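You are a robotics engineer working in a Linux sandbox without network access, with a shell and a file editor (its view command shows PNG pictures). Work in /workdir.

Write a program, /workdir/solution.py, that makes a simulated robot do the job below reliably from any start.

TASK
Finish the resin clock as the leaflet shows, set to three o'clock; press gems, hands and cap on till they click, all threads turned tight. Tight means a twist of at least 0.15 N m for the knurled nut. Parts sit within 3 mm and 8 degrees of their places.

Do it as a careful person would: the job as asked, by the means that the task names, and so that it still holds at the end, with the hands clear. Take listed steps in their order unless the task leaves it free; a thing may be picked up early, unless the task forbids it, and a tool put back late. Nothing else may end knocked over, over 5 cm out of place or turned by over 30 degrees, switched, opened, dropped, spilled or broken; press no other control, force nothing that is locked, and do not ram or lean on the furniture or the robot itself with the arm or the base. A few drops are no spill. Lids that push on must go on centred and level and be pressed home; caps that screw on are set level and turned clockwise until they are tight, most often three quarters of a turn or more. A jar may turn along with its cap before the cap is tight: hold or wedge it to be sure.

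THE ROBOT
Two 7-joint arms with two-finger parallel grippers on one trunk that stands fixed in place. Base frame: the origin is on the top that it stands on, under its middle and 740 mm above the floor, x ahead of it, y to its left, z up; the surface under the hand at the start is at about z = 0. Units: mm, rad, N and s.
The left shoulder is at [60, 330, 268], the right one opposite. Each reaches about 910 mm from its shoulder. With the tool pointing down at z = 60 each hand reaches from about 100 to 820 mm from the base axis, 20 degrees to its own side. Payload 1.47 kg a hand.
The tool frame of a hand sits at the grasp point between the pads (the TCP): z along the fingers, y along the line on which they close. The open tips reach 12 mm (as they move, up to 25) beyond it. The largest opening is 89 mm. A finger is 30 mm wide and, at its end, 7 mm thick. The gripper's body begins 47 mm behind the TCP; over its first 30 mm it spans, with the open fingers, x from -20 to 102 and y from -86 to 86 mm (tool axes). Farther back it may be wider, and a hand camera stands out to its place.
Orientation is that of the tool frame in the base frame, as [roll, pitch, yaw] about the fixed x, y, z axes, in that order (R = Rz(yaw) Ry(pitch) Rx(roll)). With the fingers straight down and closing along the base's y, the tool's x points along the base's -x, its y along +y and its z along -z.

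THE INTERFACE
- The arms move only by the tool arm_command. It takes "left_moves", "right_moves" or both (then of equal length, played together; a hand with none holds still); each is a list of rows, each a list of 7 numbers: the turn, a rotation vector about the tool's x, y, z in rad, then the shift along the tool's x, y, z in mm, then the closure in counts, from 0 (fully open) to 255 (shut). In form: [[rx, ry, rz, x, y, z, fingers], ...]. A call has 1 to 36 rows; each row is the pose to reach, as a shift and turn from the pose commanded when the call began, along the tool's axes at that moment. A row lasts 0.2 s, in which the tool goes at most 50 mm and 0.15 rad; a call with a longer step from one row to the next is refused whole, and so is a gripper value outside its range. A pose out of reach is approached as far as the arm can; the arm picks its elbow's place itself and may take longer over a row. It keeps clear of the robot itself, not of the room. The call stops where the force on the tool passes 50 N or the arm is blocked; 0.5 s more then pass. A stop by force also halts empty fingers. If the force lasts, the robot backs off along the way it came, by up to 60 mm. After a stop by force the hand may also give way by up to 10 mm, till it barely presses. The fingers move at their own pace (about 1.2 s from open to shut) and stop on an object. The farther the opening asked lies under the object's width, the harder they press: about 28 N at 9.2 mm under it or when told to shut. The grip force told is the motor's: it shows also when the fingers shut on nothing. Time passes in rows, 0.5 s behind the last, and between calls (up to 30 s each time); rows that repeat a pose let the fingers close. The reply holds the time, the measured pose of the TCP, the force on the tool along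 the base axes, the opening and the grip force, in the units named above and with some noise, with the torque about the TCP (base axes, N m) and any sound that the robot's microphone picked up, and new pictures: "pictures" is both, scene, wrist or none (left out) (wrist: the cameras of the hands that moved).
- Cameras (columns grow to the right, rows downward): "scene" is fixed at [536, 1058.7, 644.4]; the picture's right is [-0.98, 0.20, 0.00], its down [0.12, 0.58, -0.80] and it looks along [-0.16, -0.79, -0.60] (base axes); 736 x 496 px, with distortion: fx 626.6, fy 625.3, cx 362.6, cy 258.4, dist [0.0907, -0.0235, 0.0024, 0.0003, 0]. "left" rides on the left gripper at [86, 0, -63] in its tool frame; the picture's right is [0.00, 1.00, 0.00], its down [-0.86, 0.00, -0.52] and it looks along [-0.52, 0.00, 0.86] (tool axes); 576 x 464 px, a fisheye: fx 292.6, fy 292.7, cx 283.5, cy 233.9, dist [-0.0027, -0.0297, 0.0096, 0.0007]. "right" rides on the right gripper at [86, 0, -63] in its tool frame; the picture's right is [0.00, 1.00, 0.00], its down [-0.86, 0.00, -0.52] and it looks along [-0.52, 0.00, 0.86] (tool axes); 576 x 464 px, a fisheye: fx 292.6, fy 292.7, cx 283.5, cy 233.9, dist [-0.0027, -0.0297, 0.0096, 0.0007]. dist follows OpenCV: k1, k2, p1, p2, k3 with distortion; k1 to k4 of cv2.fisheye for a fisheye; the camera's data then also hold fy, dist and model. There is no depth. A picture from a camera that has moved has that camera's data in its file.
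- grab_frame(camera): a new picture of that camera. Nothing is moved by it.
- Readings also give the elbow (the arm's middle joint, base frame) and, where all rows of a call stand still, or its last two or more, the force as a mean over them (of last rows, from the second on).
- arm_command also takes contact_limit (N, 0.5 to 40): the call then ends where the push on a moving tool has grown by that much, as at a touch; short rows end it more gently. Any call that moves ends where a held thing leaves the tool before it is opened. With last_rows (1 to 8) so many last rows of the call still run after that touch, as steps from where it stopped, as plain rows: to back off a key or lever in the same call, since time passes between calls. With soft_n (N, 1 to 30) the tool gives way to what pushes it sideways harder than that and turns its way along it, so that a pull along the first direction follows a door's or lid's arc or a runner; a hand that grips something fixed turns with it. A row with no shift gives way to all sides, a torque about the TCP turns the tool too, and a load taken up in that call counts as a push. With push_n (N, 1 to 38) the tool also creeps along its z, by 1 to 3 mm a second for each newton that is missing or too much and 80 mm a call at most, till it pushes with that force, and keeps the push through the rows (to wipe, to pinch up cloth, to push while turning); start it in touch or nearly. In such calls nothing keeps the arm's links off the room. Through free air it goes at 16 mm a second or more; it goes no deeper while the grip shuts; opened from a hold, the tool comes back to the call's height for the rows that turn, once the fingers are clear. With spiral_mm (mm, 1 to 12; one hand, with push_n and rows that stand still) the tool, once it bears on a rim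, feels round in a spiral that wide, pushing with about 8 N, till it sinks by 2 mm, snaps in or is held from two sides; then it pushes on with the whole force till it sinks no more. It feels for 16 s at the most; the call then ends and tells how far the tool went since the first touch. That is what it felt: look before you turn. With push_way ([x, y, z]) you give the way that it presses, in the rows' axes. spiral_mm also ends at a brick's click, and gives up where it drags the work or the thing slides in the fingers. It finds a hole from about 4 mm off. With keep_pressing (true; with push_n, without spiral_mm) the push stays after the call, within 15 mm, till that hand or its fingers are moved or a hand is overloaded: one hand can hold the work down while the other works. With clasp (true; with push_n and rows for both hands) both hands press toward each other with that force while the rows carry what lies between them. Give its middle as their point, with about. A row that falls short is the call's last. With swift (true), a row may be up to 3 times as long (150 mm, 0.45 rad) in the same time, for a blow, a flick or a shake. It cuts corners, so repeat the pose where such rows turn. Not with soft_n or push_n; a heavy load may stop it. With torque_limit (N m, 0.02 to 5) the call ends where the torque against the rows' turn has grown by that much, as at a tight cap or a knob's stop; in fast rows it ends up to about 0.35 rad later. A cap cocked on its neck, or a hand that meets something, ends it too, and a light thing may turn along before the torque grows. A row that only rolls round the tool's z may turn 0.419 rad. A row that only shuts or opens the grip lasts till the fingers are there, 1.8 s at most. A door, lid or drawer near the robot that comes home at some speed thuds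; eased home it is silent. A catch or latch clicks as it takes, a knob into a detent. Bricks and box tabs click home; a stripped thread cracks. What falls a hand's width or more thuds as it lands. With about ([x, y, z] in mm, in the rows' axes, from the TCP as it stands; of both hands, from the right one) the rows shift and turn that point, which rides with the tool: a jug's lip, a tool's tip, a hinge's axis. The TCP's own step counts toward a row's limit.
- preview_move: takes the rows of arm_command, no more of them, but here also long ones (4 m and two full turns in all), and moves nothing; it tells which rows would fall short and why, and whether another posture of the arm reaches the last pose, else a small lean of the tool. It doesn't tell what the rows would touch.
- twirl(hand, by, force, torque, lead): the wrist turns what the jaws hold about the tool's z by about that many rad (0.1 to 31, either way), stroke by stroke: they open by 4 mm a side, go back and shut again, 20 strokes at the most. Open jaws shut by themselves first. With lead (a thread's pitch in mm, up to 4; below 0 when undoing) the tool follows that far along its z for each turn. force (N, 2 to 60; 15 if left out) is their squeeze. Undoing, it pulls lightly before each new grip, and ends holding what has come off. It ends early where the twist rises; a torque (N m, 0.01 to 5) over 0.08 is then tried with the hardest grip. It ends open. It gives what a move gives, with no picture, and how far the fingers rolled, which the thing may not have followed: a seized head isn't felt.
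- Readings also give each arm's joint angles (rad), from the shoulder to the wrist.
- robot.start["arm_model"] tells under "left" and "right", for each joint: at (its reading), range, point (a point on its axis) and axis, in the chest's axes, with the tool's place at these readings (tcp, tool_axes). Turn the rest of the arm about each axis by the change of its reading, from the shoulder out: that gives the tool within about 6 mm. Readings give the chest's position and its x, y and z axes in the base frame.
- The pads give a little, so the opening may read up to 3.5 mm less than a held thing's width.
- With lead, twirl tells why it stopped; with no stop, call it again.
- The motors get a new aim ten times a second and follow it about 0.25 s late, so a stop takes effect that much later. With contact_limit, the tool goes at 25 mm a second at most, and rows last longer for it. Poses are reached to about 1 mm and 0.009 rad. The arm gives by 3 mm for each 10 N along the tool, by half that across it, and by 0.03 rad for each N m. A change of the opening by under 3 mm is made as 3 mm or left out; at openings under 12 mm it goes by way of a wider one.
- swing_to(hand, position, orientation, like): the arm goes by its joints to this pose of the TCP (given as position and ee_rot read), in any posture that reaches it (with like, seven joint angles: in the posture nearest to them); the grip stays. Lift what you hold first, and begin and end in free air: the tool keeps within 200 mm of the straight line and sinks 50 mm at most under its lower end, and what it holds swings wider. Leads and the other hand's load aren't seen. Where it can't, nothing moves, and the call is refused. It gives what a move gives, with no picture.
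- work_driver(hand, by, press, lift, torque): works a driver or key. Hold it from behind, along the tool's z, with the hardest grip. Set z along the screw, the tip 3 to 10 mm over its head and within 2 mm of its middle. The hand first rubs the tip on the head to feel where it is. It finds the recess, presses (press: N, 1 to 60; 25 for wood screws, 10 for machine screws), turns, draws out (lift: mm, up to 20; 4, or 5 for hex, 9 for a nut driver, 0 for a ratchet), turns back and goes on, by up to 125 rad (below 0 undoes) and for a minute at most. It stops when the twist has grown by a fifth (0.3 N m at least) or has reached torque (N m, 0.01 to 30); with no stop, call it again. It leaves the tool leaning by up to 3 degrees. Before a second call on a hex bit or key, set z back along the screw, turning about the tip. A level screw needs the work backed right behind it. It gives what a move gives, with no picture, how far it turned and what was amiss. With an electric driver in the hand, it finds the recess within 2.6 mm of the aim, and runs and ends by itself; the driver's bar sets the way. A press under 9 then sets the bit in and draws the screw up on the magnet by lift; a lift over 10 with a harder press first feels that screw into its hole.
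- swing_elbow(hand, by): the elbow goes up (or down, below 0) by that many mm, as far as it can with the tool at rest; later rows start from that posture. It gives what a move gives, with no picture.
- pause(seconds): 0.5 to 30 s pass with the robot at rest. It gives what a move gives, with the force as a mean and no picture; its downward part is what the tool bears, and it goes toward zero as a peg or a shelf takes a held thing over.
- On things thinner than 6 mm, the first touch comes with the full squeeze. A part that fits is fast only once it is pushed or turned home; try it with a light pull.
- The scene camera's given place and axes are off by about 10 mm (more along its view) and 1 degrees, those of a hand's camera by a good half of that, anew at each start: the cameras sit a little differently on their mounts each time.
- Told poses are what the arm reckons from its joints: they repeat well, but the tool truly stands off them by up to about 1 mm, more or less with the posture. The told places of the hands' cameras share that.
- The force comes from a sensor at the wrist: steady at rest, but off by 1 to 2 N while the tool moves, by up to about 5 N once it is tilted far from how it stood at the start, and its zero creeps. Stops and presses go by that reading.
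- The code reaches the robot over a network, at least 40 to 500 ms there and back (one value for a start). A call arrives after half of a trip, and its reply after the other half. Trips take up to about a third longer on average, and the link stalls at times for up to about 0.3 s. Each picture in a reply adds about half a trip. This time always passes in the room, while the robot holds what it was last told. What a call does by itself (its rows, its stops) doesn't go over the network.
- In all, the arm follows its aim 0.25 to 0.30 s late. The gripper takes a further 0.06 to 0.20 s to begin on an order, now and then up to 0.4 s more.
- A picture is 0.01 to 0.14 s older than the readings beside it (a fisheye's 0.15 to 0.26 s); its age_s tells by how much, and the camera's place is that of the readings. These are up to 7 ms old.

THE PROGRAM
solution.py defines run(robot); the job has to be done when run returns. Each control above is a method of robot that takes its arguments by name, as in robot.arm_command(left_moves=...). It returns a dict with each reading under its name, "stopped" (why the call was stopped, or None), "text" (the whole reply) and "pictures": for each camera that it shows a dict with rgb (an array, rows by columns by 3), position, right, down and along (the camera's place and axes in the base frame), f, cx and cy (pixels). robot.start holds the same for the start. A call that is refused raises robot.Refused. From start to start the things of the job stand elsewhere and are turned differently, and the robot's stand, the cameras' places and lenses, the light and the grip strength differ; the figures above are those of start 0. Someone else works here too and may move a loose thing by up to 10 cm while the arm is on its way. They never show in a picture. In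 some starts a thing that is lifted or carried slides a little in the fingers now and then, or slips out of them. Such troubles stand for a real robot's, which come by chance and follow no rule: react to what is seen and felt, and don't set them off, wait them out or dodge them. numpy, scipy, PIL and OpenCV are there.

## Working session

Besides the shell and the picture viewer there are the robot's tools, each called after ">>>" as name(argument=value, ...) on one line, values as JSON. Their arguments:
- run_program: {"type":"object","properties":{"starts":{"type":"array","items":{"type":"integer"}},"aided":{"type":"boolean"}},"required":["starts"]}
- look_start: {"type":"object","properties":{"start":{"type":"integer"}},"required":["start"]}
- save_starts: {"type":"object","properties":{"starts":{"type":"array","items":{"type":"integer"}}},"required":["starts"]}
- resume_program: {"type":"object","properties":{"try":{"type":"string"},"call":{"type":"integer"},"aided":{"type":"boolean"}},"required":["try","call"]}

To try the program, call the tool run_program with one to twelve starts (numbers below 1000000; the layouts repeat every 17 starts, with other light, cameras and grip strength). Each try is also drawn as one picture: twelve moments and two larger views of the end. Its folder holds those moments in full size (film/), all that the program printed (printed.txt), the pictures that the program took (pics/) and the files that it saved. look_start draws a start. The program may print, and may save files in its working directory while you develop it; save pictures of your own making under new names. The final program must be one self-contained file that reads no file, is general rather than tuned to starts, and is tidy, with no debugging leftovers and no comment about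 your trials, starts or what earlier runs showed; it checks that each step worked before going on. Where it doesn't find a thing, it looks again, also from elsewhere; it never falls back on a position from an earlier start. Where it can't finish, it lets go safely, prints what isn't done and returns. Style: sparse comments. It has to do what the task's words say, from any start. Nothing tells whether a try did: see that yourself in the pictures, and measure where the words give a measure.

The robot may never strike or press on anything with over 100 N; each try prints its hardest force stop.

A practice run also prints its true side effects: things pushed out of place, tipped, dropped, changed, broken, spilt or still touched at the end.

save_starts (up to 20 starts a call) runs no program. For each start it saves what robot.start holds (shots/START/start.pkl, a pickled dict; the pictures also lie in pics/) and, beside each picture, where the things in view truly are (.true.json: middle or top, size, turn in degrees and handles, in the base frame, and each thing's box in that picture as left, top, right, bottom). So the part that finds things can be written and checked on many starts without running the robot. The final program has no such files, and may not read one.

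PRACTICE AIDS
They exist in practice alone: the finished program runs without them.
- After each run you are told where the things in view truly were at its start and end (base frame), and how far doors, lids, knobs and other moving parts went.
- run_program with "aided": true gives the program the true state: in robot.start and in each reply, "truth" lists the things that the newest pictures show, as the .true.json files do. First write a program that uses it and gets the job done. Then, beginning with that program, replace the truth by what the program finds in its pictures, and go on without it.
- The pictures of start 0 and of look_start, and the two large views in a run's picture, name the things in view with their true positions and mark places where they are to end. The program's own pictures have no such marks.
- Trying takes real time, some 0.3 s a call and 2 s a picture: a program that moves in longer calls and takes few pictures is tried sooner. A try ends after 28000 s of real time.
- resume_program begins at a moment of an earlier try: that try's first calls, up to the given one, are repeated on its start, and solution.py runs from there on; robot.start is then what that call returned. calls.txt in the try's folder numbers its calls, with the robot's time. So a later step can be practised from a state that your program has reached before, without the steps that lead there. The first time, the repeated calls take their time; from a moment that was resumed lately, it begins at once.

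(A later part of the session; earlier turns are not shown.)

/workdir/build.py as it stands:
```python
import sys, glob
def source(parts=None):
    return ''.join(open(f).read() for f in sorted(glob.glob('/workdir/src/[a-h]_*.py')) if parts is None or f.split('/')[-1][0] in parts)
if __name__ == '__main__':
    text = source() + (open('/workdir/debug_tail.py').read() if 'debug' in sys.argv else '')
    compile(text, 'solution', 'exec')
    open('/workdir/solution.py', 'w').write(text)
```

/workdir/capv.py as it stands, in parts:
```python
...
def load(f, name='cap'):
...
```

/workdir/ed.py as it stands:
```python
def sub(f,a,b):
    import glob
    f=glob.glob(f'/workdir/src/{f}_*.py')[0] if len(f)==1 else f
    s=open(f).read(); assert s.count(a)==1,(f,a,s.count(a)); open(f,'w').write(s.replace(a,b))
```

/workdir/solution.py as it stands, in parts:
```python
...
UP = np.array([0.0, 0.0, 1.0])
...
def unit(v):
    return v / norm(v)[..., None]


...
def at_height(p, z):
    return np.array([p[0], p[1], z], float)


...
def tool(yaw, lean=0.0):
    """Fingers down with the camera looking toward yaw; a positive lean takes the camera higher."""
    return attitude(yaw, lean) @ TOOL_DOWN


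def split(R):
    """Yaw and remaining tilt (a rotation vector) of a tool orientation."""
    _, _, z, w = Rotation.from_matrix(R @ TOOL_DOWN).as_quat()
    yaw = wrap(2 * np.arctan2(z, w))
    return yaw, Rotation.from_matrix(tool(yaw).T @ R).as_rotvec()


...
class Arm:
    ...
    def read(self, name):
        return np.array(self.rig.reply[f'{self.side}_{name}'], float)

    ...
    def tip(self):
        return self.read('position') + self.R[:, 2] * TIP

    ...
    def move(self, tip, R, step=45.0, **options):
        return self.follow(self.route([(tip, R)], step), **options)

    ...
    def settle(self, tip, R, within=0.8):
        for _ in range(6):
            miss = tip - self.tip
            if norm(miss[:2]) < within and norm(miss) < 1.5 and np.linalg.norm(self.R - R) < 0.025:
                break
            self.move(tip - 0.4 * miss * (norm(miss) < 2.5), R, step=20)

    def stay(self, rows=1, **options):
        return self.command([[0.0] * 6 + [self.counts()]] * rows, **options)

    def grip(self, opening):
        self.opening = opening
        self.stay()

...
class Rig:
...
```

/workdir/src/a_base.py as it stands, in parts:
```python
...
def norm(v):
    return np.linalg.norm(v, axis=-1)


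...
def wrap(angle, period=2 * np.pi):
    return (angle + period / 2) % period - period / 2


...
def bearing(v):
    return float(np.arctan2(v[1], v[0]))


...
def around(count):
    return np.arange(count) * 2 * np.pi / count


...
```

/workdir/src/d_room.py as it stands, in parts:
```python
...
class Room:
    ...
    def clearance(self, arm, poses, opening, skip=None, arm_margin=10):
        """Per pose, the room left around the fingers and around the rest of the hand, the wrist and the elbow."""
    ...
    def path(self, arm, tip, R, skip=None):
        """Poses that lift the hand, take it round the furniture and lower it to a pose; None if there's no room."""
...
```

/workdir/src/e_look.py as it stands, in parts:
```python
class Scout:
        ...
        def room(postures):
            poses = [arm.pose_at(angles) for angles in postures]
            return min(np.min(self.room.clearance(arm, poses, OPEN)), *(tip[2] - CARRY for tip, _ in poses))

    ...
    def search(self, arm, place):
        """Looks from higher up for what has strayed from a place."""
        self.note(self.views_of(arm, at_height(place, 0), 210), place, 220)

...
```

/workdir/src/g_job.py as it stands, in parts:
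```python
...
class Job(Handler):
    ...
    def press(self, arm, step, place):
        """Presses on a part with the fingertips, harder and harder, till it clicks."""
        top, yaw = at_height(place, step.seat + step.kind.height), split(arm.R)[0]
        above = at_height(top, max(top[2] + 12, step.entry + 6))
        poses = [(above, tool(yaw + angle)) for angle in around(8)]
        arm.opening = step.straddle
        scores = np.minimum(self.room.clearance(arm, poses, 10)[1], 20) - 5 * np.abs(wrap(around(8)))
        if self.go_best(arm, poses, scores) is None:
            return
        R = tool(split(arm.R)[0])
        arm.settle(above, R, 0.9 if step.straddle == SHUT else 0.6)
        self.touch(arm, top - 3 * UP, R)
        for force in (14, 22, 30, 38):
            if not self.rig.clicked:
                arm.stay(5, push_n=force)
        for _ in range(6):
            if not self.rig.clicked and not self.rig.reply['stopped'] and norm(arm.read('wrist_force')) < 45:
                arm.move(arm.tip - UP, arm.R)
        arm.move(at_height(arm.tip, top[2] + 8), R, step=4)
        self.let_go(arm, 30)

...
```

```bash
cd /workdir; cat > exp_press.py <<'E'

def run(robot):
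    rig = Rig(robot); arm = rig.arms[0]; arm.opening = 10
    np.set_printoptions(suppress=True, precision=1, linewidth=200)
    R = tool(split(arm.R)[0]); top = np.array([347.4, 120.6, 60.0])
    arm.move(top - 3 * UP, R, step=1.5, contact_limit=4.0)
    for f in (14, 22):
        arm.stay(5, push_n=f)
    print('snap', rig.clicked, arm.gap)
    yaw = split(arm.R)[0]
    for k, name in enumerate('AAAABBBBDDDDEEEE'):
        arm.move(at_height(arm.tip, 68), arm.R, step=4); arm.grip(30); arm.move(top + 25 * UP, arm.R, step=8)
        R = tool(yaw - (k % 2) * np.pi / 2)
        arm.opening = 10 if name in 'ADE' else 9
        arm.move(top + 22 * UP, R); arm.settle(top + 22 * UP, R, 0.6)
        out = [arm.gap]
        if name == 'B': arm.opening = 10.2
        arm.move(top - 3 * UP, R, step=1.5, contact_limit=4.0); out.append(arm.gap)
        way = R.T @ unit(-UP + 0.3 * unit(at_height(arm.shoulder - top, 0)))
        for f in (14, 22, 30, 38):
            for _ in range(2):
                if name == 'D': arm.move(arm.tip - 1.2 * UP, arm.R)
                elif name == 'E': arm.stay(2, push_n=f, push_way=way.tolist())
                else: arm.stay(2, push_n=f)
                out.append(f'{arm.gap}/{arm.read("grip_force"):.0f}')
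                if rig.reply['stopped']: out.append(re.findall(r'limit at \d+', rig.reply['text']))
                if arm.gap > 13 or arm.tip[2] < 58: break
            else: continue
            break
        print(name, k % 2, *out, arm.tip - top, arm.read('wrist_force'))
    arm.move(at_height(arm.tip, 68), arm.R, step=4); arm.grip(30); arm.move(top + 45 * UP, arm.R, step=8)
E
python3 build.py; cat exp_press.py >> solution.py
```

```text
(no output)
```

>>> resume_program(try="063_start1103", call=750, aided=true)

```text
start 1103: the program ran to its end; ended at 1892 s after 264 calls; force stops 0; side effects: none; picture: runs/065_start1103/film.png
truly, at the start (base frame, mm): pink rosette middle [140.0, -152.0, 4.0], turned -44.0 degrees; red gem middle [516.0, 78.0, 11.0], turned 143.0 degrees; red gem middle [676.0, 274.0, 11.0], turned 92.0 degrees; black gem middle [360.0, 335.0, 11.0], turned 16.0 degrees; orange gem middle [542.0, 187.0, 11.0], turned -165.0 degrees; orange gem middle [196.0, 250.0, 11.0], turned 54.0 degrees; black gem middle [595.0, 195.0, 11.0], turned -51.0 degrees; green gem middle [292.0, 361.0, 11.0], turned -42.0 degrees; green gem middle [758.0, 330.0, 11.0], turned 175.0 degrees; black gem middle [720.0, 223.0, 11.0], turned 1.0 degrees; purple gem middle [613.0, 428.0, 11.0], turned -1.0 degrees; purple gem middle [643.0, 318.0, 11.0], turned 6.0 degrees; black gem middle [242.0, 403.0, 11.0], turned 136.0 degrees; knurled nut middle [239.0, -89.0, 5.0], turned 97.0 degrees; hour hand middle [173.0, -69.0, 5.0], turned -101.0 degrees; minute hand middle [92.0, 100.0, 5.0], turned 5.0 degrees
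truly, at the end (base frame, mm): pink rosette middle [346.0, 121.0, 36.0], turned 0.0 degrees; red gem middle [322.0, 29.0, 35.0], turned -22.0 degrees; red gem middle [371.0, 29.0, 35.0], turned -163.0 degrees; black gem middle [413.0, 54.0, 35.0], turned 107.0 degrees; orange gem middle [255.0, 146.0, 35.0], turned -75.0 degrees; orange gem middle [255.0, 97.0, 35.0], turned 36.0 degrees; black gem middle [280.0, 189.0, 35.0], turned 79.0 degrees; green gem middle [371.0, 213.0, 35.0], turned 79.0 degrees; green gem middle [322.0, 213.0, 35.0], turned 160.0 degrees; black gem middle [279.0, 54.0, 35.0], turned 106.0 degrees; purple gem middle [438.0, 96.0, 35.0], turned 60.0 degrees; purple gem middle [438.0, 145.0, 35.0], turned 20.0 degrees; black gem middle [414.0, 188.0, 35.0], turned 106.0 degrees; knurled nut middle [346.0, 121.0, 44.0], turned -118.0 degrees; hour hand middle [330.0, 104.0, 56.0], turned -134.0 degrees; minute hand middle [92.0, 100.0, 5.0], turned 5.0 degrees
snap True 7.1
A 0 9.9 9.9 9.3/0 9.3/0 9.6/1 9.6/1 10.5/2 10.5/2 10.8/4 10.8/4 [ 2.9 -2.7 -0.1] [-9.8  4.1 38.6]
A 1 9.3 9.3 9.3/0 9.3/0 9.3/0 9.3/0 9.3/1 9.6/1 9.6/2 9.6/2 [ 0.1 -0.5 -0.3] [-13.5   9.1  39.2]
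A 0 9.9 9.9 9.9/0 9.9/0 10.5/1 10.5/0 10.8/2 10.8/2 11.2/4 11.2/3 [ 3.1 -2.7  0. ] [-8.4  3.2 36.9]
A 1 9.9 9.9 9.9/0 9.9/0 9.9/1 9.9/1 10.5/1 10.5/1 10.8/1 10.8/2 [ 0.1 -0.  -0.2] [-12.6   8.7  35.9]
B 0 8.1 9.9 10.8/2 10.8/2 11.5/3 11.2/2 11.5/5 11.5/4 12.1/6 12.1/4 [ 1.8 -1.9 -0.3] [-11.    4.9  36.9]
B 1 8.4 8.4 8.7/0 8.7/0 8.7/0 8.7/0 8.7/0 8.7/1 8.7/1 8.7/1 [ 0.7 -0.1 -0.2] [-13.6   9.1  38.7]
B 0 9.3 9.3 9.9/2 9.9/2 10.8/4 10.5/4 22.0/6 [ 0.3 -0.7 -2. ] [-9.6  5.  26.9]
B 1 8.1 9.6 9.9/0 9.6/0 9.9/1 9.9/1 10.5/1 10.5/1 10.5/2 10.5/2 [ 0.1  0.1 -0.2] [-14.1  10.1  37.4]
D 0 9.6 9.6 9.6/0 9.6/0 9.9/1 9.9/1 10.5/2 10.5/2 10.8/3 20.1/4 [ 1.2 -0.7 -1.8] [-6.4  3.1 19.6]
D 1 10.5 10.5 10.5/0 10.5/0 10.5/0 10.5/0 10.5/0 10.5/1 10.5/0 10.5/1 [ 0.7  0.  -0.2] [-8.4  5.5 25.1]
D 0 9.9 10.5 10.5/1 10.5/1 10.5/1 10.8/2 4.3/0 9.9/0 9.9/0 9.9/1 [ 2.6 -2.5  0.1] [-2.1  1.4 19.6]
D 1 9.9 9.9 9.9/0 9.9/0 9.9/0 9.9/0 9.9/1 10.5/1 10.5/1 10.5/2 [ 0.4 -0.5 -0.4] [-9.9  6.2 26.1]
E 0 9.9 9.9 9.9/1 10.5/1 10.5/1 10.5/1 6.5/9 9.3/1 9.6/1 9.6/1 [ 1.1 -0.9 -0.1] [-6.6  2.8 41.4]
E 1 9.9 9.9 9.9/0 10.5/0 10.5/0 10.5/1 8.1/0 6.8/8 6.5/8 6.5/8 [ 0.5 -0.8 -0.2] [-10.1   4.5  42.9]
E 0 8.7 9.3 9.3/0 9.3/2 9.6/2 9.6/2 9.6/2 9.9/2 9.9/3 9.9/3 [ 0.4 -0.5 -0.2] [-9.   4.9 43. ]
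E 1 9.9 9.9 9.9/0 9.9/0 10.5/0 10.5/1 10.8/2 10.8/2 8.4/12 8.1/12 [ 0.8 -1.   0. ] [-9.1  5.8 43.5]
```

```bash
cd /workdir; ls runs/063_start1103/pics | tail -8; cat runs/063_start1103/pics/$(ls runs/063_start1103/pics | grep -v true | grep json | tail -1) | head -c 900
```

```text
881_left.json
881_left.png
893_left.json
893_left.png
901_left.json
901_left.png
912_left.json
912_left.png
{"position": [426.9, 87.8, 232.8], "right": [-0.3795, -0.9252, -0.0004], "down": [-0.7915, 0.3245, 0.5179], "along": [-0.4791, 0.1968, -0.8554], "f": 292.6, "cx": 283.5, "cy": 233.9, "fy": 292.7, "dist": [-0.0027, -0.0297, 0.0096, 0.0007], "model": "fisheye", "age_s": 0.238}
```

```bash
cd /workdir; cat > pr2.py <<'E'
import re,glob,sys,json,os
import numpy as np
rows=[]
for f in sorted(glob.glob('runs/*/log.txt')):
    d=os.path.dirname(f); r=int(f.split('/')[1][:3])
    if r<50 or r>63: continue
    L=open(f).read().split('\n')
    calls=[(int(l.split()[0]),float(l.split()[1])) for l in open(d+'/calls.txt') if l[0].isdigit()]
    for i,l in enumerate(L):
        m=re.search(r'> press #\d+ (.) (hour|minute) hand',l)
        if not m: continue
        side={'l':'left','r':'right'}[m[1]]
        t=float(re.search(r'\. #\d+ (\d+)',next(x for x in L[i::-1] if 'pictures' in x))[1])
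        js=[j for n,tt in calls if abs(tt-t)<1 for j in glob.glob(f'{d}/pics/{n:03d}_{side}.json')]
        if not js: continue
        y=np.array(json.load(open(js[-1]))['right'])[:2]
        gs=[];stop=''
        for x in L[i+1:i+40]:
            if '< press' in x: break
            g=re.search(r"\. #\d+ \d+ . +(\{[^}]*\})? *\[([^]]*)\] F \[([^]]*)\] g ([\d.]+)(.*)",x)
            if g and g[1]:
                gs.append(float(g[4]));p=np.array([float(v) for v in g[2].split()]); stop+='STOP'*('limit at' in g[5])
        if not gs: continue
        rad=p[:2]-[60,330 if side=='left' else -330]; rad/=np.linalg.norm(rad)
        rows.append((m[2],abs(rad@y),bool(stop) or min(np.diff(gs+[gs[-1]]))<-1.2 or max(gs)>13,stop,len(gs)))
for k in ('hour','minute'):
    for lo,hi in ((0,.4),(.4,.8),(.8,1.01)):
        s=[x for x in rows if x[0]==k and lo<=x[1]<hi]; print(k,lo,hi,len(s),'hunt',sum(x[2] for x in s),'stops',sum(bool(x[3]) for x in s))
E
python3 pr2.py; sed -n 1,186p src/e_look.py
```

```text
hour 0 0.4 11 hunt 3 stops 1
hour 0.4 0.8 0 hunt 0 stops 0
hour 0.8 1.01 0 hunt 0 stops 0
minute 0 0.4 3 hunt 0 stops 0
minute 0.4 0.8 3 hunt 1 stops 0
minute 0.8 1.01 11 hunt 1 stops 0


class Scout:
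    """Moves the hands through free air and keeps track of where things are."""

    def __init__(self, rig):
        self.rig, self.room, self.arms = rig, None, []
        self.parked, self.dials, self.bumps = set(), {}, 0

    def go(self, arm, tip, R, skip=None):
        """Travels to a pose and tells whether the hand got there."""
        for _ in range(2):
            path = self.room.path(arm, tip, R, skip)
            if path and arm.follow(path):
                return True
            if not path:
                break
            if self.rig.reply['stopped']:
                self.bumps += 'force on the tool passed' in self.rig.reply['text']
                if self.bumps > 3:
                    raise Trouble('the hands keep meeting things that they should clear')
                break
            arm.raise_elbow()
        return norm(arm.tip - tip) < 4 and np.linalg.norm(arm.R - R) < 0.1

    def go_best(self, arm, poses, scores):
        """Travels to the best pose that can be reached and returns its index, or None."""
        best = itertools.islice(self.room.ranked(arm, poses, scores), 3)
        return next((i for i in best if self.go(arm, *poses[i])), None)

    def park(self, arm, lanes):
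        """Rests an arm where it is least in the way of the points that the other arm needs."""
        def crowding(pose):
            return np.sum(np.maximum(330 - cdist(arm.spheres(pose)[:, :3], lanes).min(1), 0) ** 2) / 5000

        poses, scores, angles = [], [], SIDE[arm.side] * np.radians(np.arange(-60, 141, 10))
        for angle, reach, twist in itertools.product(angles, (280, 400), (-1.5, 0, 1.5)):
            poses.append((at_height(arm.shoulder + reach * heading(angle), 290), tool(angle + np.pi + twist)))
            scores.append(-crowding(poses[-1]) - 2 * abs(angle) - abs(twist))
        scores = np.where(np.minimum(*self.room.clearance(arm, poses, OPEN)) > 35, scores, -np.inf)
        if arm not in self.parked or -crowding(None) < scores.max() - 6:
            self.straighten(arm)
            self.go_best(arm, poses, scores - scores.max())
            arm.raise_elbow(30)
            self.parked.add(arm)

    def straighten(self, arm):
        """Brings an arm that has wound itself up back to a plain posture over the dial."""
        def room(postures):
            poses = [arm.pose_at(angles) for angles in postures]
            return min(np.min(self.room.clearance(arm, poses, OPEN)), *(tip[2] - CARRY for tip, _ in poses))

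        if arm.wound():
            out = bearing(self.room.dial.centre - arm.shoulder)
            twist = np.clip(arm.twist(arm.tip, split(arm.R)[0]), -2, 2)
            height = CARRY if arm.load else 240
            self.go(arm, at_height(arm.shoulder + 380 * heading(out), height), tool(out + np.pi + twist))
        if arm.wound():
            arm.lift(200)
            arm.swing(arm.unwinding()[-1:])
            way = max((arm.unwinding(bend) for bend in (0.0, 0.3, -0.3, 0.6)), key=room)
            if arm.wound() and room(way) > 15:
                arm.swing(way)

    def use(self, arm, *places):
        """Readies an arm for work at some places and takes the other one out of its way."""
        places = (*places, self.room.dial.centre)
        lanes = np.vstack([arm.spheres((at_height(place, 60), TOOL_DOWN))[:, :3] for place in places])
        for other in self.rig.arms:
            if other is not arm:
                self.park(other, lanes)
        self.parked.discard(arm)
        self.straighten(arm)

    def look_at(self, arm, point, distance, unlike=(), slant=0.0):
        poses, scores = self.room.vantages(arm, point, distance, unlike, slant)
        return None if self.go_best(arm, poses, scores) is None else arm.look()

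    def look_closely(self, arm, point, unlike=()):
        arm.opening = OPEN
        return self.look_at(arm, point, 55, unlike, slant=-0.2) or self.look_at(arm, point, 110, unlike)

    def find_dial(self):
        dial, views = rough_dial([View(picture) for picture in self.rig.robot.start['pictures'].values()]), []
        for arm in self.rig.arms:
            arm.move(at_height(arm.tip, 320), arm.R)
        for swing in (0.0, 1.5, -1.5):
            if dial is None:
                for arm in sorted(self.rig.arms, key=lambda arm: SIDE[arm.side] * arm.tip[1]):
                    arm.move(np.array([300, 200 * SIDE[arm.side], 320]), tool(np.pi + swing * SIDE[arm.side]))
                    views.append(arm.look())
                dial = rough_dial(views)
        if dial is None:
            raise Trouble('the dial was not found')
        self.room = Room(self.rig.arms, dial)
        self.rig.arms.sort(key=lambda arm: apart(arm.shoulder, dial.centre))

    def calibrate(self, arm):
        """Finds the mount and the colour cast of the arm's camera and returns the views taken for it."""
        self.use(arm)
        dial, views = self.room.dial, []
        out = bearing(dial.centre - arm.shoulder)
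        middle = arm.shoulder + np.clip(apart(dial.centre, arm.shoulder), 300, 560) * heading(out)
        for stops in (((2.3, 0, 280), (2.3, 70, 140), (0.8, -70, 140), (-0.8, 70, 140), (-2.3, -70, 140)),
                      ((-1.5, 50, 190), (0, 0, 110), (1.5, -50, 190))):
            for twist, aside, height in stops:
                self.go(arm, at_height(middle + aside * dial.axes[0], height), tool(out + np.pi + twist * SIDE[arm.side]))
                views.append(arm.look())
            result = calibrate(views, dial)
            if result:
                arm.mount, dial = result
                self.dials[arm] = self.room.dial = dial
                views = [View(view.picture, arm.mount) for view in views]
                sky = plane(dial.point(-35, 60, 0), 15, 3.0, DIAL_Z)
                arm.balance = 210 / np.median(np.vstack([view.sample(sky)[view.shows(sky)] for view in views]), 0)
                return [View(view.picture, arm.mount, arm.balance) for view in views]
        return []

    def start(self):
        self.find_dial()
        views = [view for arm in self.rig.arms[::-1] for view in self.calibrate(arm)]
        self.arms = [arm for arm in self.rig.arms if arm in self.dials]
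        if not self.arms:
            raise Trouble('the holes of the dial were not found')
        self.survey(views=views)

    def survey(self, thorough=False, views=()):
        """Looks over the whole table and lists the loose parts anew."""
        places = [(-340, -140), (-320, 130), (0, -200), (330, -140), (330, 120)]
        places += [(-540, 0), (540, 0), (-200, -330), (200, -330), (0, 0), (0, 150)] * thorough
        points, views = [self.room.dial.point(right, up, 0) for right, up in places], list(views)
        arms = self.arms if thorough else self.arms[:1]
        for arm in arms[::-1]:
            mine = [arm.shoulder + np.clip(apart(p, arm.shoulder), 260, 660) * unit(p - arm.shoulder) for p in points
                    if arm is min(arms, key=lambda a: abs(apart(a.shoulder, p) - 480))]
            for point in sorted(mine, key=lambda p: bearing(p - arm.shoulder)):
                self.use(arm, *mine)
                views += self.views_of(arm, point, 230)
        self.room.find_furniture(views)
        self.room.parts = self.room.spot(views, self.room.dial.point(0, -60, 0), 660 if thorough else 560)

    def views_of(self, arm, point, distance):
        arm.opening, views = OPEN, []
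        for _ in range(2):
            views += filter(None, [self.look_at(arm, point, distance, views)])
        return views

    def note(self, views, place, half):
        """Adds what the views show around a place to the list of parts and returns it."""
        seen = [part for part in self.room.spot(views, place, half) if apart(part.middle, place) < half]
        self.room.parts = [old for old in self.room.parts if not any(
            new.kind.colour == old.kind.colour and new.covers(old.middle) for new in seen)] + seen
        return seen

    def search(self, arm, place):
        """Looks from higher up for what has strayed from a place."""
        self.note(self.views_of(arm, at_height(place, 0), 210), place, 220)

    def measure(self, views, part):
        options = {part.kind: self.room.rests(part.kind, part.middle)}
        floors = set().union(*(self.room.floors(sphere) for sphere in part.spheres()[[0, -1], :3]))
        return identify(self.room.without_neighbours(views, part), part.middle, options, floors)

    def examine(self, arm, part, first):
        """Adds close views to a first one till it is clear how a part lies; None if it isn't there."""
        views, colour, place, axis, found = [first], part.kind.colour, part.middle, part.R[:, 2], None
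        self.room.parts.remove(part)
        while len(views) < 5 and not (found and found.margin > (90 if found.kind.glossy else 40)):
            view = self.look_closely(arm, place, views)
            if view is None:
                break
            views.append(view)
            if len(views) == 2:
                near = [other for other in self.note(views, place, 60) if other.kind.colour == colour]
                if not near:
                    return None
                part = min(near, key=lambda other: apart(other.middle, place))
                self.room.parts.remove(part)
                place = part.middle
            found = self.measure(views, part)
        found = found or self.measure(views, part)
        if not found.plausible():
            return None
        # The nut's faces look alike, so it is taken to lie the way it was left.
        self.room.parts.append(found.overturned() if found.kind is NUT and found.R[:, 2] @ axis < 0 else found)
        return self.room.parts[-1]
```

```bash
cd /workdir; cat runs/063_start1103/pics/748_left.json | head -c 200; echo; ls -d runs/05[0-9]*/pics | wc -l; ls runs/057_start63/; df -h . | tail -1
```

```text
40
calls.txt
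cases.pkl
film
film.png
log.txt
pics
printed.txt
replay.pkl
solution.py
/dev/vda        252G   15G   68G  18% /cat: runs/063_start1103/pics/748_left.json: No such file or directory
```

```bash
cd /workdir; ls runs/063_start1103/pics | grep -v true | grep json | tail -32 | tr '\n' ' '; tail -3 runs/063_start1103/calls.txt; grep -n "pictures" runs/063_start1103/log.txt | tail -22 | cut -c1-90
```

```text
666_left.json 673_left.json 681_left.json 691_left.json 695_left.json 699_left.json 704_left.json 718_left.json 725_left.json 728_left.json 732_left.json 738_left.json 749_left.json 756_left.json 786_left.json 790_left.json 794_left.json 804_left.json 810_left.json 821_left.json 827_left.json 833_left.json 838_left.json 849_left.json 857_left.json 869_left.json 872_left.json 877_left.json 881_left.json 893_left.json 901_left.json 912_left.json 847 1590.7 s arm_command
848 1591.6 s arm_command
849 1592.8 s arm_command
933:    . #563 1133 l  {'pictures': 'wrist'} [246.  -75.1  57.2] F [-0.3 -0.4  0.5] g 88.7
943:    . #568 1147 l  {'pictures': 'wrist'} [239.  -89.6  57.9] F [-0.2 -0.4  0.4] g 36.0
956:    . #577 1165 l  {'pictures': 'wrist'} [347.  119.9  83.6] F [-0.2 -0.3  0.6] g 23.6
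966:      . #583 1177 l  {'pictures': 'wrist'} [346.6 120.1 118.8] F [-0.1 -0.5  0.5] g 35
1001:  . #609 1391 l  {'pictures': 'wrist'} [190.7 -57.3  56.5] F [ 0.  -0.2  0.9] g 88.7
1005:    . #612 1397 l  {'pictures': 'wrist'} [193.5 -39.4  56.1] F [ 0.3 -0.3  0.8] g 88.
1013:    . #615 1405 l  {'pictures': 'wrist'} [177.9 -45.6  58.3] F [ 0.  -0.2  0.8] g 27.
1026:    . #624 1420 l  {'pictures': 'wrist'} [347.1 120.7  83.6] F [-0.1 -0.3  1.1] g 16.
1035:      . #629 1431 l  {'pictures': 'wrist'} [346.7 120.7 125.3] F [ 0.1 -0.1  0.7] g 2
1049:      . #638 1447 l  {'pictures': 'wrist'} [346.9 120.4 126. ] F [ 0.5 -0.2  1.1] g 3
1059:  . #643 1458 l  {'pictures': 'wrist'} [110.8  71.2  56.6] F [0.  0.1 1.2] g 88.7 q [
1064:    . #647 1465 l  {'pictures': 'wrist'} [95.9 64.2 59.6] F [ 0.4 -0.4  1.3] g 88.7
1073:    . #651 1477 l  {'pictures': 'wrist'} [95.9 67.8 58.1] F [-0.2 -0.3  0.7] g 27.6
1087:    . #661 1497 l  {'pictures': 'wrist'} [349.6 117.5  82. ] F [ 0.1 -0.3  1.2] g 16.
1098:      . #668 1514 l  {'pictures': 'wrist'} [346.9 120.3 135.2] F [ 0.  -0.5  1. ] g 2
1113:      . #678 1530 l  {'pictures': 'wrist'} [346.8 120.4 135.8] F [ 0.4 -0.7  0.9] g 3
1120:  . #680 1535 l  {'pictures': 'wrist'} [155.   67.6  58.5] F [-0.2 -0.6  1.2] g 88.7
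1124:    . #683 1541 l  {'pictures': 'wrist'} [158.5  49.4  59. ] F [-0.2 -0.3  1.2] g 88.
1132:    . #686 1548 l  {'pictures': 'wrist'} [143.2  55.8  57.8] F [ 0.1 -0.3  1.1] g 26.
1147:    . #697 1565 l  {'pictures': 'wrist'} [347.  120.6  82.2] F [-0.2 -0.3  0.6] g 13.
1158:      . #704 1577 l  {'pictures': 'wrist'} [347.2 120.1 145.6] F [ 0.  -0.2  0.8] g 2
1172:      . #713 1592 l  {'pictures': 'wrist'} [347.1 120.2 144.9] F [ 0.1 -0.4  1.3] g 3
```

```bash
cd /workdir; python3 - <<'E'
s=open('pr2.py').read()
s=s.replace("js=[j for n,tt in calls if abs(tt-t)<1 for j in glob.glob(f'{d}/pics/{n:03d}_{side}.json')]",
"later=sum(\"'pictures'\" in x for x in L[i:]); js=sorted((j for j in glob.glob(d+'/pics/*.json') if 'true' not in j),key=lambda j:int(os.path.basename(j).split('_')[0])); js=js[:len(js)-later]; js=js if js and side in js[-1] else []")
open('pr2.py','w').write(s)
E
python3 pr2.py
```

```text
hour 0 0.4 0 hunt 0 stops 0
hour 0.4 0.8 0 hunt 0 stops 0
hour 0.8 1.01 50 hunt 14 stops 2
minute 0 0.4 18 hunt 0 stops 0
minute 0.4 0.8 26 hunt 7 stops 0
minute 0.8 1.01 7 hunt 1 stops 0
```

```bash
cd /workdir; python3 - <<'E'
s=open('pr2.py').read()
s=s.replace("        rows.append((m[2],","""        def yaw(it):
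            for x in it:
                q=re.search(r"truth.*'"+m[2]+r" hand', \\[[^]]*\\], (-?[\\d.]+)",x)
                if q: return float(q[1])
        a,b=yaw(L[i:i-6:-1]),yaw(L[i:i+40])
        turnd=None if a is None or b is None else int((b-a+180)%360-180)
        rows.append((m[2],""").replace("stop,len(gs)))","stop,turnd))").replace("for x in s))\n","for x in s),sorted(x[4] for x in s if x[4] is not None))\n")
open('pr2.py','w').write(s)
E
python3 pr2.py
```

```text
hour 0 0.4 0 hunt 0 stops 0 []
hour 0.4 0.8 0 hunt 0 stops 0 []
hour 0.8 1.01 50 hunt 14 stops 2 [-1, 0, 0, 0, 0, 0, 0, 0, 0, 0, 0, 0, 0, 0, 0, 0, 0, 0, 0, 0, 0, 0, 0, 0, 0, 0, 0, 0, 0, 0, 0, 0, 0, 0, 0, 0, 0, 0, 0, 0, 0, 0, 1, 1, 1, 1, 1, 1, 1, 4]
minute 0 0.4 18 hunt 0 stops 0 [-1, -1, 0, 0, 0, 0, 0, 0, 0, 0, 0, 0, 0, 0, 1, 1, 1, 1]
minute 0.4 0.8 26 hunt 7 stops 0 [-5, -4, -1, -1, -1, -1, -1, -1, -1, -1, 0, 0, 0, 0, 0, 0, 0, 0, 0, 0, 0, 0, 1, 1, 3, 3]
minute 0.8 1.01 7 hunt 1 stops 0 [-2, -2, -2, -1, 0, 0, 1]
```

```bash
cd /workdir; cp -r src src_v8; python3 - <<'E'
from ed import sub
sub('g', """        top, yaw = at_height(place, step.seat + step.kind.height), split(arm.R)[0]
        above = at_height(top, max(top[2] + 12, step.entry + 6))
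        poses = [(above, tool(yaw + angle)) for angle in around(8)]
        arm.opening = step.straddle
        scores = np.minimum(self.room.clearance(arm, poses, 10)[1], 20) - 5 * np.abs(wrap(around(8)))
""", """        top, angles = at_height(place, step.seat + step.kind.height), wrap(around(8))
        above = at_height(top, max(top[2] + 12, step.entry + 6))
        poses = [(above, tool(bearing(arm.shoulder - top) + angle)) for angle in angles]
        arm.opening = step.straddle
        # A pressing hand drifts away from its shoulder, so the fingers had better close across that way.
        scores = np.minimum(self.room.clearance(arm, poses, 10)[1], 20) - 15 * np.abs(np.sin(angles)) - np.abs(angles)
""")
E
cat src/b_dial.py src/c_parts.py | head -340
```

```text
def plane(middle, half, step, z):
    """Points of a level square; rows run along x and columns along y."""
    s = np.arange(-half, half + step / 2, step)
    x, y = np.meshgrid(middle[0] + s, middle[1] + s, indexing='ij')
    return np.stack([x, y, np.full_like(x, z)], -1)


def match(views, points, quality, pattern, size, yaws, least=0.3):
    """The frame in which a pattern (right, up -> weights) best fits qualities of the colours at the points."""
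    votes, weights = 0, 0.02
    for view in views:
        steep = (view.p[2] - points[..., 2]) / norm(points - view.p)
        weight = np.atleast_3d(view.shows(points) * ramp(steep, 0.3, 0.9) ** 2)
        votes, weights = votes + weight * np.atleast_3d(quality(view, points)), weights + weight
    seen = cv2.split(np.float32(votes / weights))
    patch = plane([0, 0], size, norm(points[0, 1] - points[0, 0]), 0)
    best, frame = least, None
    for yaw in yaws:
        kernel = np.atleast_3d(pattern(*np.moveaxis(Frame(0, 0, yaw).local(patch), -1, 0)[:2]))
        score = sum(cv2.filter2D(layer, -1, weight, borderType=cv2.BORDER_CONSTANT)
                    for layer, weight in zip(seen, cv2.split(kernel / kernel.max(-1).clip(0).sum())))
        cell = np.unravel_index(score.argmax(), score.shape)
        if score[cell] > best:
            best, frame = score[cell], Frame(*points[cell][:2], yaw)
    return frame


def rough_dial(views):
    """Matches the dial's sea and shallows, its pale sky and plate, and the wood around them."""
    def blue_pale_warm(view, points):
        warmth = hues(view, points) @ [1, -1, 0]
        blue, warm = ramp(-warmth, 0.2, 0.5), ramp(warmth, 0.2, 0.45)
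        return np.dstack([blue, 1 - blue - warm, warm])

    def dial(right, up):
        disc, square = np.hypot(right, up) < DIAL_R, np.maximum(np.abs(right), np.abs(up))
        zones = np.dstack([disc & (up < -15), disc & (up < 10), square < 125, square < 160, square > 0]).argmax(-1)
        return np.array([(3, -1, -3), (1, 0, -3), (-3, 1, -2), (-2, -1, 0.5), (0, 0, 0)])[zones]

    return match(views, plane([400, 0], 700, 5.0, DIAL_Z), blue_pale_warm, dial, 230, around(72), 0.36)


def dark_spots(view, middle, half=150):
    """Pixels at the centres of hole-sized dark spots at the dial's height."""
    step = 0.5
    points = plane(middle, half, step, DIAL_Z)
    level = view.sample(points, view.rgb.max(-1)).astype(np.float32)
    ground = cv2.morphologyEx(cv2.GaussianBlur(level, (0, 0), 1.5), cv2.MORPH_CLOSE, np.ones((25, 25), np.uint8))
    labels, _ = ndimage.label(cv2.GaussianBlur(level, (0, 0), 1) < 0.55 * ground)
    spots = []
    for i, box in enumerate(ndimage.find_objects(labels), 1):
        blob = points[box][labels[box] == i]
        if 12 < len(blob) * step ** 2 < 60 and np.ptp(blob, axis=0).max() < 10 and view.shows(blob).all():
            spots.append(view.project(blob.mean(0)))
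    return np.array(spots).reshape(-1, 2)


def ring_of_holes(spots, guess):
    """The hours and indices of the spots that form a ring of holes, turned as near to the guess as they allow."""
    z = spots[:, 0] + 1j * spots[:, 1]
    best, found = 4.5, None
    for (a, b), steps in itertools.product(itertools.permutations(z, 2), range(2, 7)):
        spoke = (a - b) / (1 - np.exp(1j * steps * np.pi / 6))
        if 0.8 < abs(spoke) / HOLE_R < 1.2:
            yaw = guess.yaw + wrap(np.angle(spoke) - guess.yaw, np.pi / 6)
            misses = np.abs((a - spoke + abs(spoke) * np.exp(1j * (yaw - around(12))))[:, None] - z)
            score = ramp(misses.min(1), 12, 3).sum()
            if score > best:
                hours = np.flatnonzero(misses.min(1) < 10)
                best, found = score, (hours, misses.argmin(1)[hours])
    return found


def calibrate(views, guess):
    """The camera's mount and the dial's frame from views of the holes, or None if they disagree."""
    sightings = []
    for view in views:
        pixels = dark_spots(view, guess.centre)
        ring = ring_of_holes(view.hit(pixels, DIAL_Z), guess)
        if ring:
            sightings.append((view.picture, ring[0], pixels[ring[1]]))
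    if len(sightings) < 4:
        return None

    def errors(x):
        holes = Frame(*x[6:]).holes()
        return np.concatenate([(View(picture, x[:6]).project(holes[hours]) - pixels).ravel()
                               for picture, hours, pixels in sightings] + [x[:3] / 40, x[3:6] / 0.08])

    x = np.r_[np.zeros(6), guess.centre[:2], guess.yaw]
    for loss, scale in (('soft_l1', 5.0), ('cauchy', 0.7)):
        fit = least_squares(errors, x, loss=loss, f_scale=scale, x_scale=[1, 1, 1, 0.005, 0.005, 0.005, 1, 1, 0.01])
        x = fit.x
    return (x[:6], Frame(*x[6:])) if np.median(np.abs(fit.fun)) < 0.8 else None


PALETTE = {
    'wood': [(170, 146, 128), (147, 119, 98), (127, 96, 67), (118, 85, 54), (95, 69, 49), (99, 67, 39), (70, 48, 32)],
    'holder': [(218, 192, 150), (184, 155, 110)],
    'clock': [(151, 163, 152), (116, 130, 116), (66, 76, 62),
              (122, 186, 191), (42, 143, 165), (28, 89, 128), (54, 109, 139)],
    'white': [(211, 210, 212), (165, 162, 160)],
    'black': [(14, 8, 5), (36, 24, 16), (34, 31, 29), (53, 48, 45), (82, 79, 79), (115, 112, 113)],
    'red': [(98, 25, 16), (143, 52, 48), (165, 35, 36), (200, 105, 105)],
    'orange': [(167, 91, 40), (171, 86, 24), (187, 93, 15), (105, 46, 10), (215, 130, 65)],
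    'purple': [(107, 54, 135), (92, 57, 106), (50, 24, 52), (165, 130, 190)],
    'green': [(38, 61, 18), (51, 130, 53), (69, 116, 61), (120, 170, 120)],
    'pink': [(185, 111, 134), (207, 139, 162), (235, 195, 210), (75, 34, 38)],
    'brass': [(178, 138, 42), (124, 86, 15), (93, 61, 11), (52, 27, 2), (227, 214, 136), (255, 250, 180)]}
GROUNDS = ('wood', 'holder', 'clock')


def hue(rgb):
    r, g, b = np.moveaxis(np.log(np.asarray(rgb, np.float32) + 10), -1, 0)
    return np.stack([r - g, b - g, (r + g + b) / 9], -1)


def hues(view, points):
    return hue(view.sample(points, cv2.GaussianBlur(view.rgb, (0, 0), 0.6)) * view.balance)


def colours(view, points):
    """For each colour of the palette, how likely it is that the view shows it at the points."""
    seen = hues(view, points).reshape(-1, 3)
    misses = np.array([cdist(seen, hue(shades)).min(1) for shades in PALETTE.values()], np.float32)
    weights = np.exp((misses.min(0) - misses) / 0.03)
    return dict(zip(PALETTE, (weights / weights.sum(0)).reshape(-1, *points.shape[:2])))


def lathe(*profile, sides=12):
    return np.array([radius * heading(angle) + z * UP for radius, z in profile for angle in around(sides)])


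def slab(height, *outline):
    return np.array([(x, side * y, z) for x, y in outline for side in (1, -1) for z in (0, height)], float)


class Kind:
    """A sort of part: convex pieces around an upright axis, and the tilts at which it can lie free or propped up."""

    def __init__(self, name, colour, pieces, width, middle, depth, tilts=(0,), props=(), yaws=(0,), blade=(), squat=False):
        self.name, self.colour, self.width, self.middle, self.depth = name, colour, width, middle, depth
        self.hulls, self.yaws = [ConvexHull(piece) for piece in pieces], yaws
        self.blade, self.bladed, self.glossy = blade, len(blade) > 0, name == 'black gem'
        self.bore, self.squat = lathe((2.4, 0)) if name == 'cap' else None, squat
        on_edge = [(np.pi / 2, np.pi / 2), (np.pi / 2, -np.pi / 2)] if self.bladed else []
        self.rests = [(tilt, 0.0) for tilt in np.radians(tilts)] + on_edge
        self.props = [(tilt, 0.0) for tilt in np.radians(props)]
        self.vertices = np.vstack(pieces)
        self.height, self.length = self.vertices[:, 2].max(), self.vertices[:, 0].max()
        along = np.arange(14, self.length, 10) if self.bladed else ()
        self.spheres = np.array([(0, 0, middle, width / 2 + 1), *((x, 0, 0, 6) for x in along)], float)

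    def facings(self, tilt):
        """The yaws to try at a tilt."""
        return self.yaws if self.bladed or np.sin(tilt) < 0.01 else around(8)


def gem(colour, r, tilts):
    pieces = [lathe((r, 8), (r, 17), (r * 0.55, 21)), lathe((2.7, 0), (3.5, 1), (3.5, 8), sides=8)]
    return Kind(f'{colour} gem', colour, pieces, 2 * r, 12.5, 2.0, tilts)


def hand(name, overturned, *outline):
    pieces, props = [lathe((8, 0), (8, 9)), slab(1.5, *outline)], (-40, -20, 18, 152, 195, 220)
    return Kind(name, 'black', pieces, 16, 4.5, 2.0, (0, overturned), props, around(36), outline)


GEMS = {'black': gem('black', 11, (0, 45, 90, 141, 180)),
        **{colour: gem(colour, 9, (0, 53, 90, 135, 180)) for colour in ('red', 'orange', 'purple', 'green')}}
PETALS = [slab(8, (0, 0), (16, 6.6), (21.5, 2), (22.5, 0)) @ turn(UP * angle) for angle in around(8)]
ROSETTE = Kind('rosette', 'pink', PETALS, 43, 4, 2.5, props=(18, 35, 55, 80), yaws=around(32)[:4])
NUT = Kind('nut', 'brass', [lathe((12, 0), (12, 9), sides=16)], 24, 4.5, 1.2, (0, 90), (35, 60), squat=True)
HOUR_HAND = hand('hour hand', 171, (6, 3.4), (40, 7.3), (56, 0))
MINUTE_HAND = hand('minute hand', 174, (6, 3.4), (57.5, 5), (80, 0))
CAP = Kind('cap', 'brass', [lathe((7, 0), (7, 9.5), (5, 12), (1, 13))], 14, 6, 3.5, (0, 90, 132, 170), squat=True)
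KINDS = [*GEMS.values(), ROSETTE, NUT, HOUR_HAND, MINUTE_HAND, CAP]

SPINDLE_AND_SUN = [lathe((5, DIAL_Z), (4, 51), (2, SPINDLE_TOP)), lathe((15, 0), (15, 1)) + [35, 47, DIAL_Z]]
LEAFLET = [(slab(2, (-35, 30), (35, 30)) + [right, up, 0]) @ turn([-slope, 0, 0])
           for slope, rows in ((0, 3), (np.pi / 3, 5))
           for up in 30 + 60 * np.arange(rows) for right in range(-175, 176, 70)]
CAMERA_STAND = [lathe((46, 0), (46, 70)), slab(38, (-95, 24), (0, 24)) + 70 * UP, slab(38, (0, 24), (68, 24)) + 70 * UP,
                *(lathe((18, z), (18, z + 60)) + [-5, -3, 0] for z in range(100, 400, 60))]


class Part:
    """A part at rest on a floor, placed by the middle of its body."""

    def __init__(self, kind, x, y, yaw, tilt, floor, spin=0.0):
        self.kind, self.yaw, self.tilt, self.floor, self.spin = kind, yaw, tilt, floor, spin
        self.R = attitude(yaw, tilt, spin)
        lift = kind.middle * self.R[2, 2] - (kind.vertices @ self.R[2]).min()
        self.middle = np.array([x, y, floor + lift])
        self.foot = self.middle - kind.middle * self.R[:, 2]
        self.score = self.match = self.margin = 0.0

    @property
    def propped(self):
        return any(np.isclose(np.sin(self.tilt), np.sin(tilt)) for tilt, _ in self.kind.props)

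    def shifted(self, dx, dy, dyaw):
        return Part(self.kind, self.middle[0] + dx, self.middle[1] + dy, self.yaw + dyaw, self.tilt, self.floor, self.spin)

    def overturned(self):
        part = Part(self.kind, *self.middle[:2], self.yaw + np.pi, np.pi - self.tilt, self.floor)
        part.score, part.match = self.score, self.match
        return part

    def lowered(self, tilt):
        """A hand that stands on its point, let down about that point to another tilt."""
        far_end = [self.kind.length, 0, -self.kind.middle]
        middle = self.middle + (self.R - attitude(self.yaw, tilt)) @ far_end
        return Part(self.kind, *middle[:2], self.yaw, tilt, self.floor)

    def pieces(self):
        return [self.foot + hull.points @ self.R.T for hull in self.kind.hulls]

    def spheres(self):
        return np.c_[self.foot + self.kind.spheres[:, :3] @ self.R.T, self.kind.spheres[:, 3]]

    def covers(self, place):
        spheres = self.spheres()
        return np.any(apart(spheres, place) < spheres[:, 3] + 3)

    def nears(self, other):
        mine, theirs = self.spheres(), other.spheres()
        return np.any(cdist(mine[:, :2], theirs[:, :2]) < mine[:, 3:] + theirs[:, 3] + 15)

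    def plausible(self):
        return self.match > 0.42 and self.score > 6


class Patch:
    """What one view says for and against a kind of part on a level square."""

    def __init__(self, view, place, kind):
        half = 16 + 1.1 * kind.length
        self.eye, self.z, self.step = view.p, place[2], 0.2 + half / 200
        points = plane(place, half, self.step, self.z)
        self.corner = points[0, 0, :2]
        share, seen, self.shown = colours(view, points), hues(view, points), view.shows(points)
        paper = cv2.morphologyEx(share['white'], cv2.MORPH_OPEN, np.ones((round(13 / self.step),) * 2))
        ground, glint = sum(share[name] for name in GROUNDS) + 0.5 * paper, share['white'] - paper
        change = seen - np.median(seen[ground >= np.median(ground)], 0)
        own = share[kind.colour]
        if kind.glossy:
            own = own * ramp(seen[..., 0] - seen[..., 1], 0.45, 0.25)
            evidence = 2 * own + glint * 1.5 - 1
            dark = ramp(-change[..., 2], 0.03, 0.2)
            shade = 0.5 * dark * (1 - own) + 0.15 * own - 0.5 * glint - 0.3 * (1 - dark)
        else:
            unlike = np.maximum(ramp(norm(change), 0, 0.4), glint)
            evidence = own - ground + 4 * (unlike - cv2.GaussianBlur(unlike, (0, 0), 1.5 / self.step))
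            pits = cv2.morphologyEx(seen[..., 2], cv2.MORPH_BLACKHAT, np.ones((round(7 / self.step),) * 2))
            shade = evidence + 4 * ramp(pits, 0.02, 0.15) - 1.5
        self.own, self.glint, self.evidence, self.shade = np.float32([own, glint, evidence, shade]) * self.shown

    def cells(self, part, points):
        """Where points of a part fall on the square, in sixteenths of a cell."""
        rays = part.foot + points @ part.R.T - self.eye
        cast = (self.eye + rays * ((self.z - self.eye[2]) / rays[:, 2:]))[:, :2]
        return ((cast - self.corner)[:, ::-1] * 16 / self.step).round().astype(np.int32)

    def outline(self, part):
        """2 where the part shows its own colour, 1 in the cap's bore and where a black gem mirrors the table."""
        mask = np.zeros(self.own.shape, np.uint8)
        sight = unit(self.eye - part.middle)
        for hull in part.kind.hulls[::1 if sight @ part.R[:, 2] < 0 else -1]:
            cells = self.cells(part, hull.points)
            cv2.fillConvexPoly(mask, cv2.convexHull(cells), 1 if part.kind.glossy else 2, shift=4)
            if part.kind.glossy:
                normals = hull.equations[:, :3] @ part.R.T
                facing = normals @ sight
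                skyward = (facing > 0) & (2 * facing * normals[:, 2] > sight[2])
                cv2.fillPoly(mask, cells[hull.simplices[skyward]], 2, shift=4)
        if part.kind.bore is not None and sight @ part.R[:, 2] < -0.1:
            cv2.fillConvexPoly(mask, self.cells(part, part.kind.bore), 1, shift=4)
        return mask

    def score(self, part):
        mask = self.outline(part)
        return float(self.evidence[mask == 2].sum() + self.shade[mask == 1].sum()) * self.step ** 2

    def match(self, part):
        """How fully the colour fills the part's outline and leaves its surroundings free."""
        mask = self.outline(part)
        rim = (cv2.dilate(mask, np.ones((3, 3)), iterations=round(4 / self.step)) > 0) & (mask == 0)
        filled = (self.own + self.glint)[mask == 2].sum() / max(self.shown[mask == 2].sum(), 0.75 * np.sum(mask == 2), 1)
        return filled - cv2.mean(self.own, np.uint8(rim))[0]


def polish(part, patches, steps):
    def scored(trial):
        trial.score = np.mean([patch.score(trial) for patch in patches])
        return trial

    moves = [(1, 0, 0), (0, 1, 0)] + [(0, 0, 1 / part.kind.length)] * (len(part.kind.facings(part.tilt)) > 1)
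    part = scored(part)
    for step in steps:
        for _ in range(6):
            best = max((scored(part.shifted(*np.multiply(move, s))) for move in moves for s in (step, -step)),
                       key=lambda trial: trial.score)
            if best.score <= part.score:
                break
            part = best
    return part


def identify(views, place, options, floors, rough=False):
    """The part that best explains what the views show near a place; options maps kinds to the ways they may lie."""
    fits = []
    for kind, rests in options.items():
        patches = [Patch(view, place, kind) for view in views]
        for (tilt, spin), floor in itertools.product(rests, floors):
            trials = [Part(kind, *(place - x * attitude(yaw, tilt, spin)[:, 0])[:2], yaw, tilt, floor, spin)
                      for yaw in kind.facings(tilt) for x in kind.spheres[:, 0]]
            trials = [polish(trial, patches, () if kind.bladed else (3,)) for trial in trials]
            trials.sort(key=lambda trial: -trial.score)
            part = max((polish(trial, patches, (3, 1.5, 0.7, 0.3)) for trial in trials[:3]), key=lambda trial: trial.score)
            part.match = np.mean([patch.match(part) for patch in patches])
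            part.score = part.score * (np.clip(part.match, 0.1, 0.6) / 0.6 if rough else 1) + 6 * (tilt == 0)
            fits.append(part)
    best, *others = sorted(fits, key=lambda part: -part.score)
    best.margin = (best.score - others[0].score) * len(views) if others else np.inf
    return best


def pieces_of(parts):
    return [piece for part in parts for piece in part.pieces()]
```

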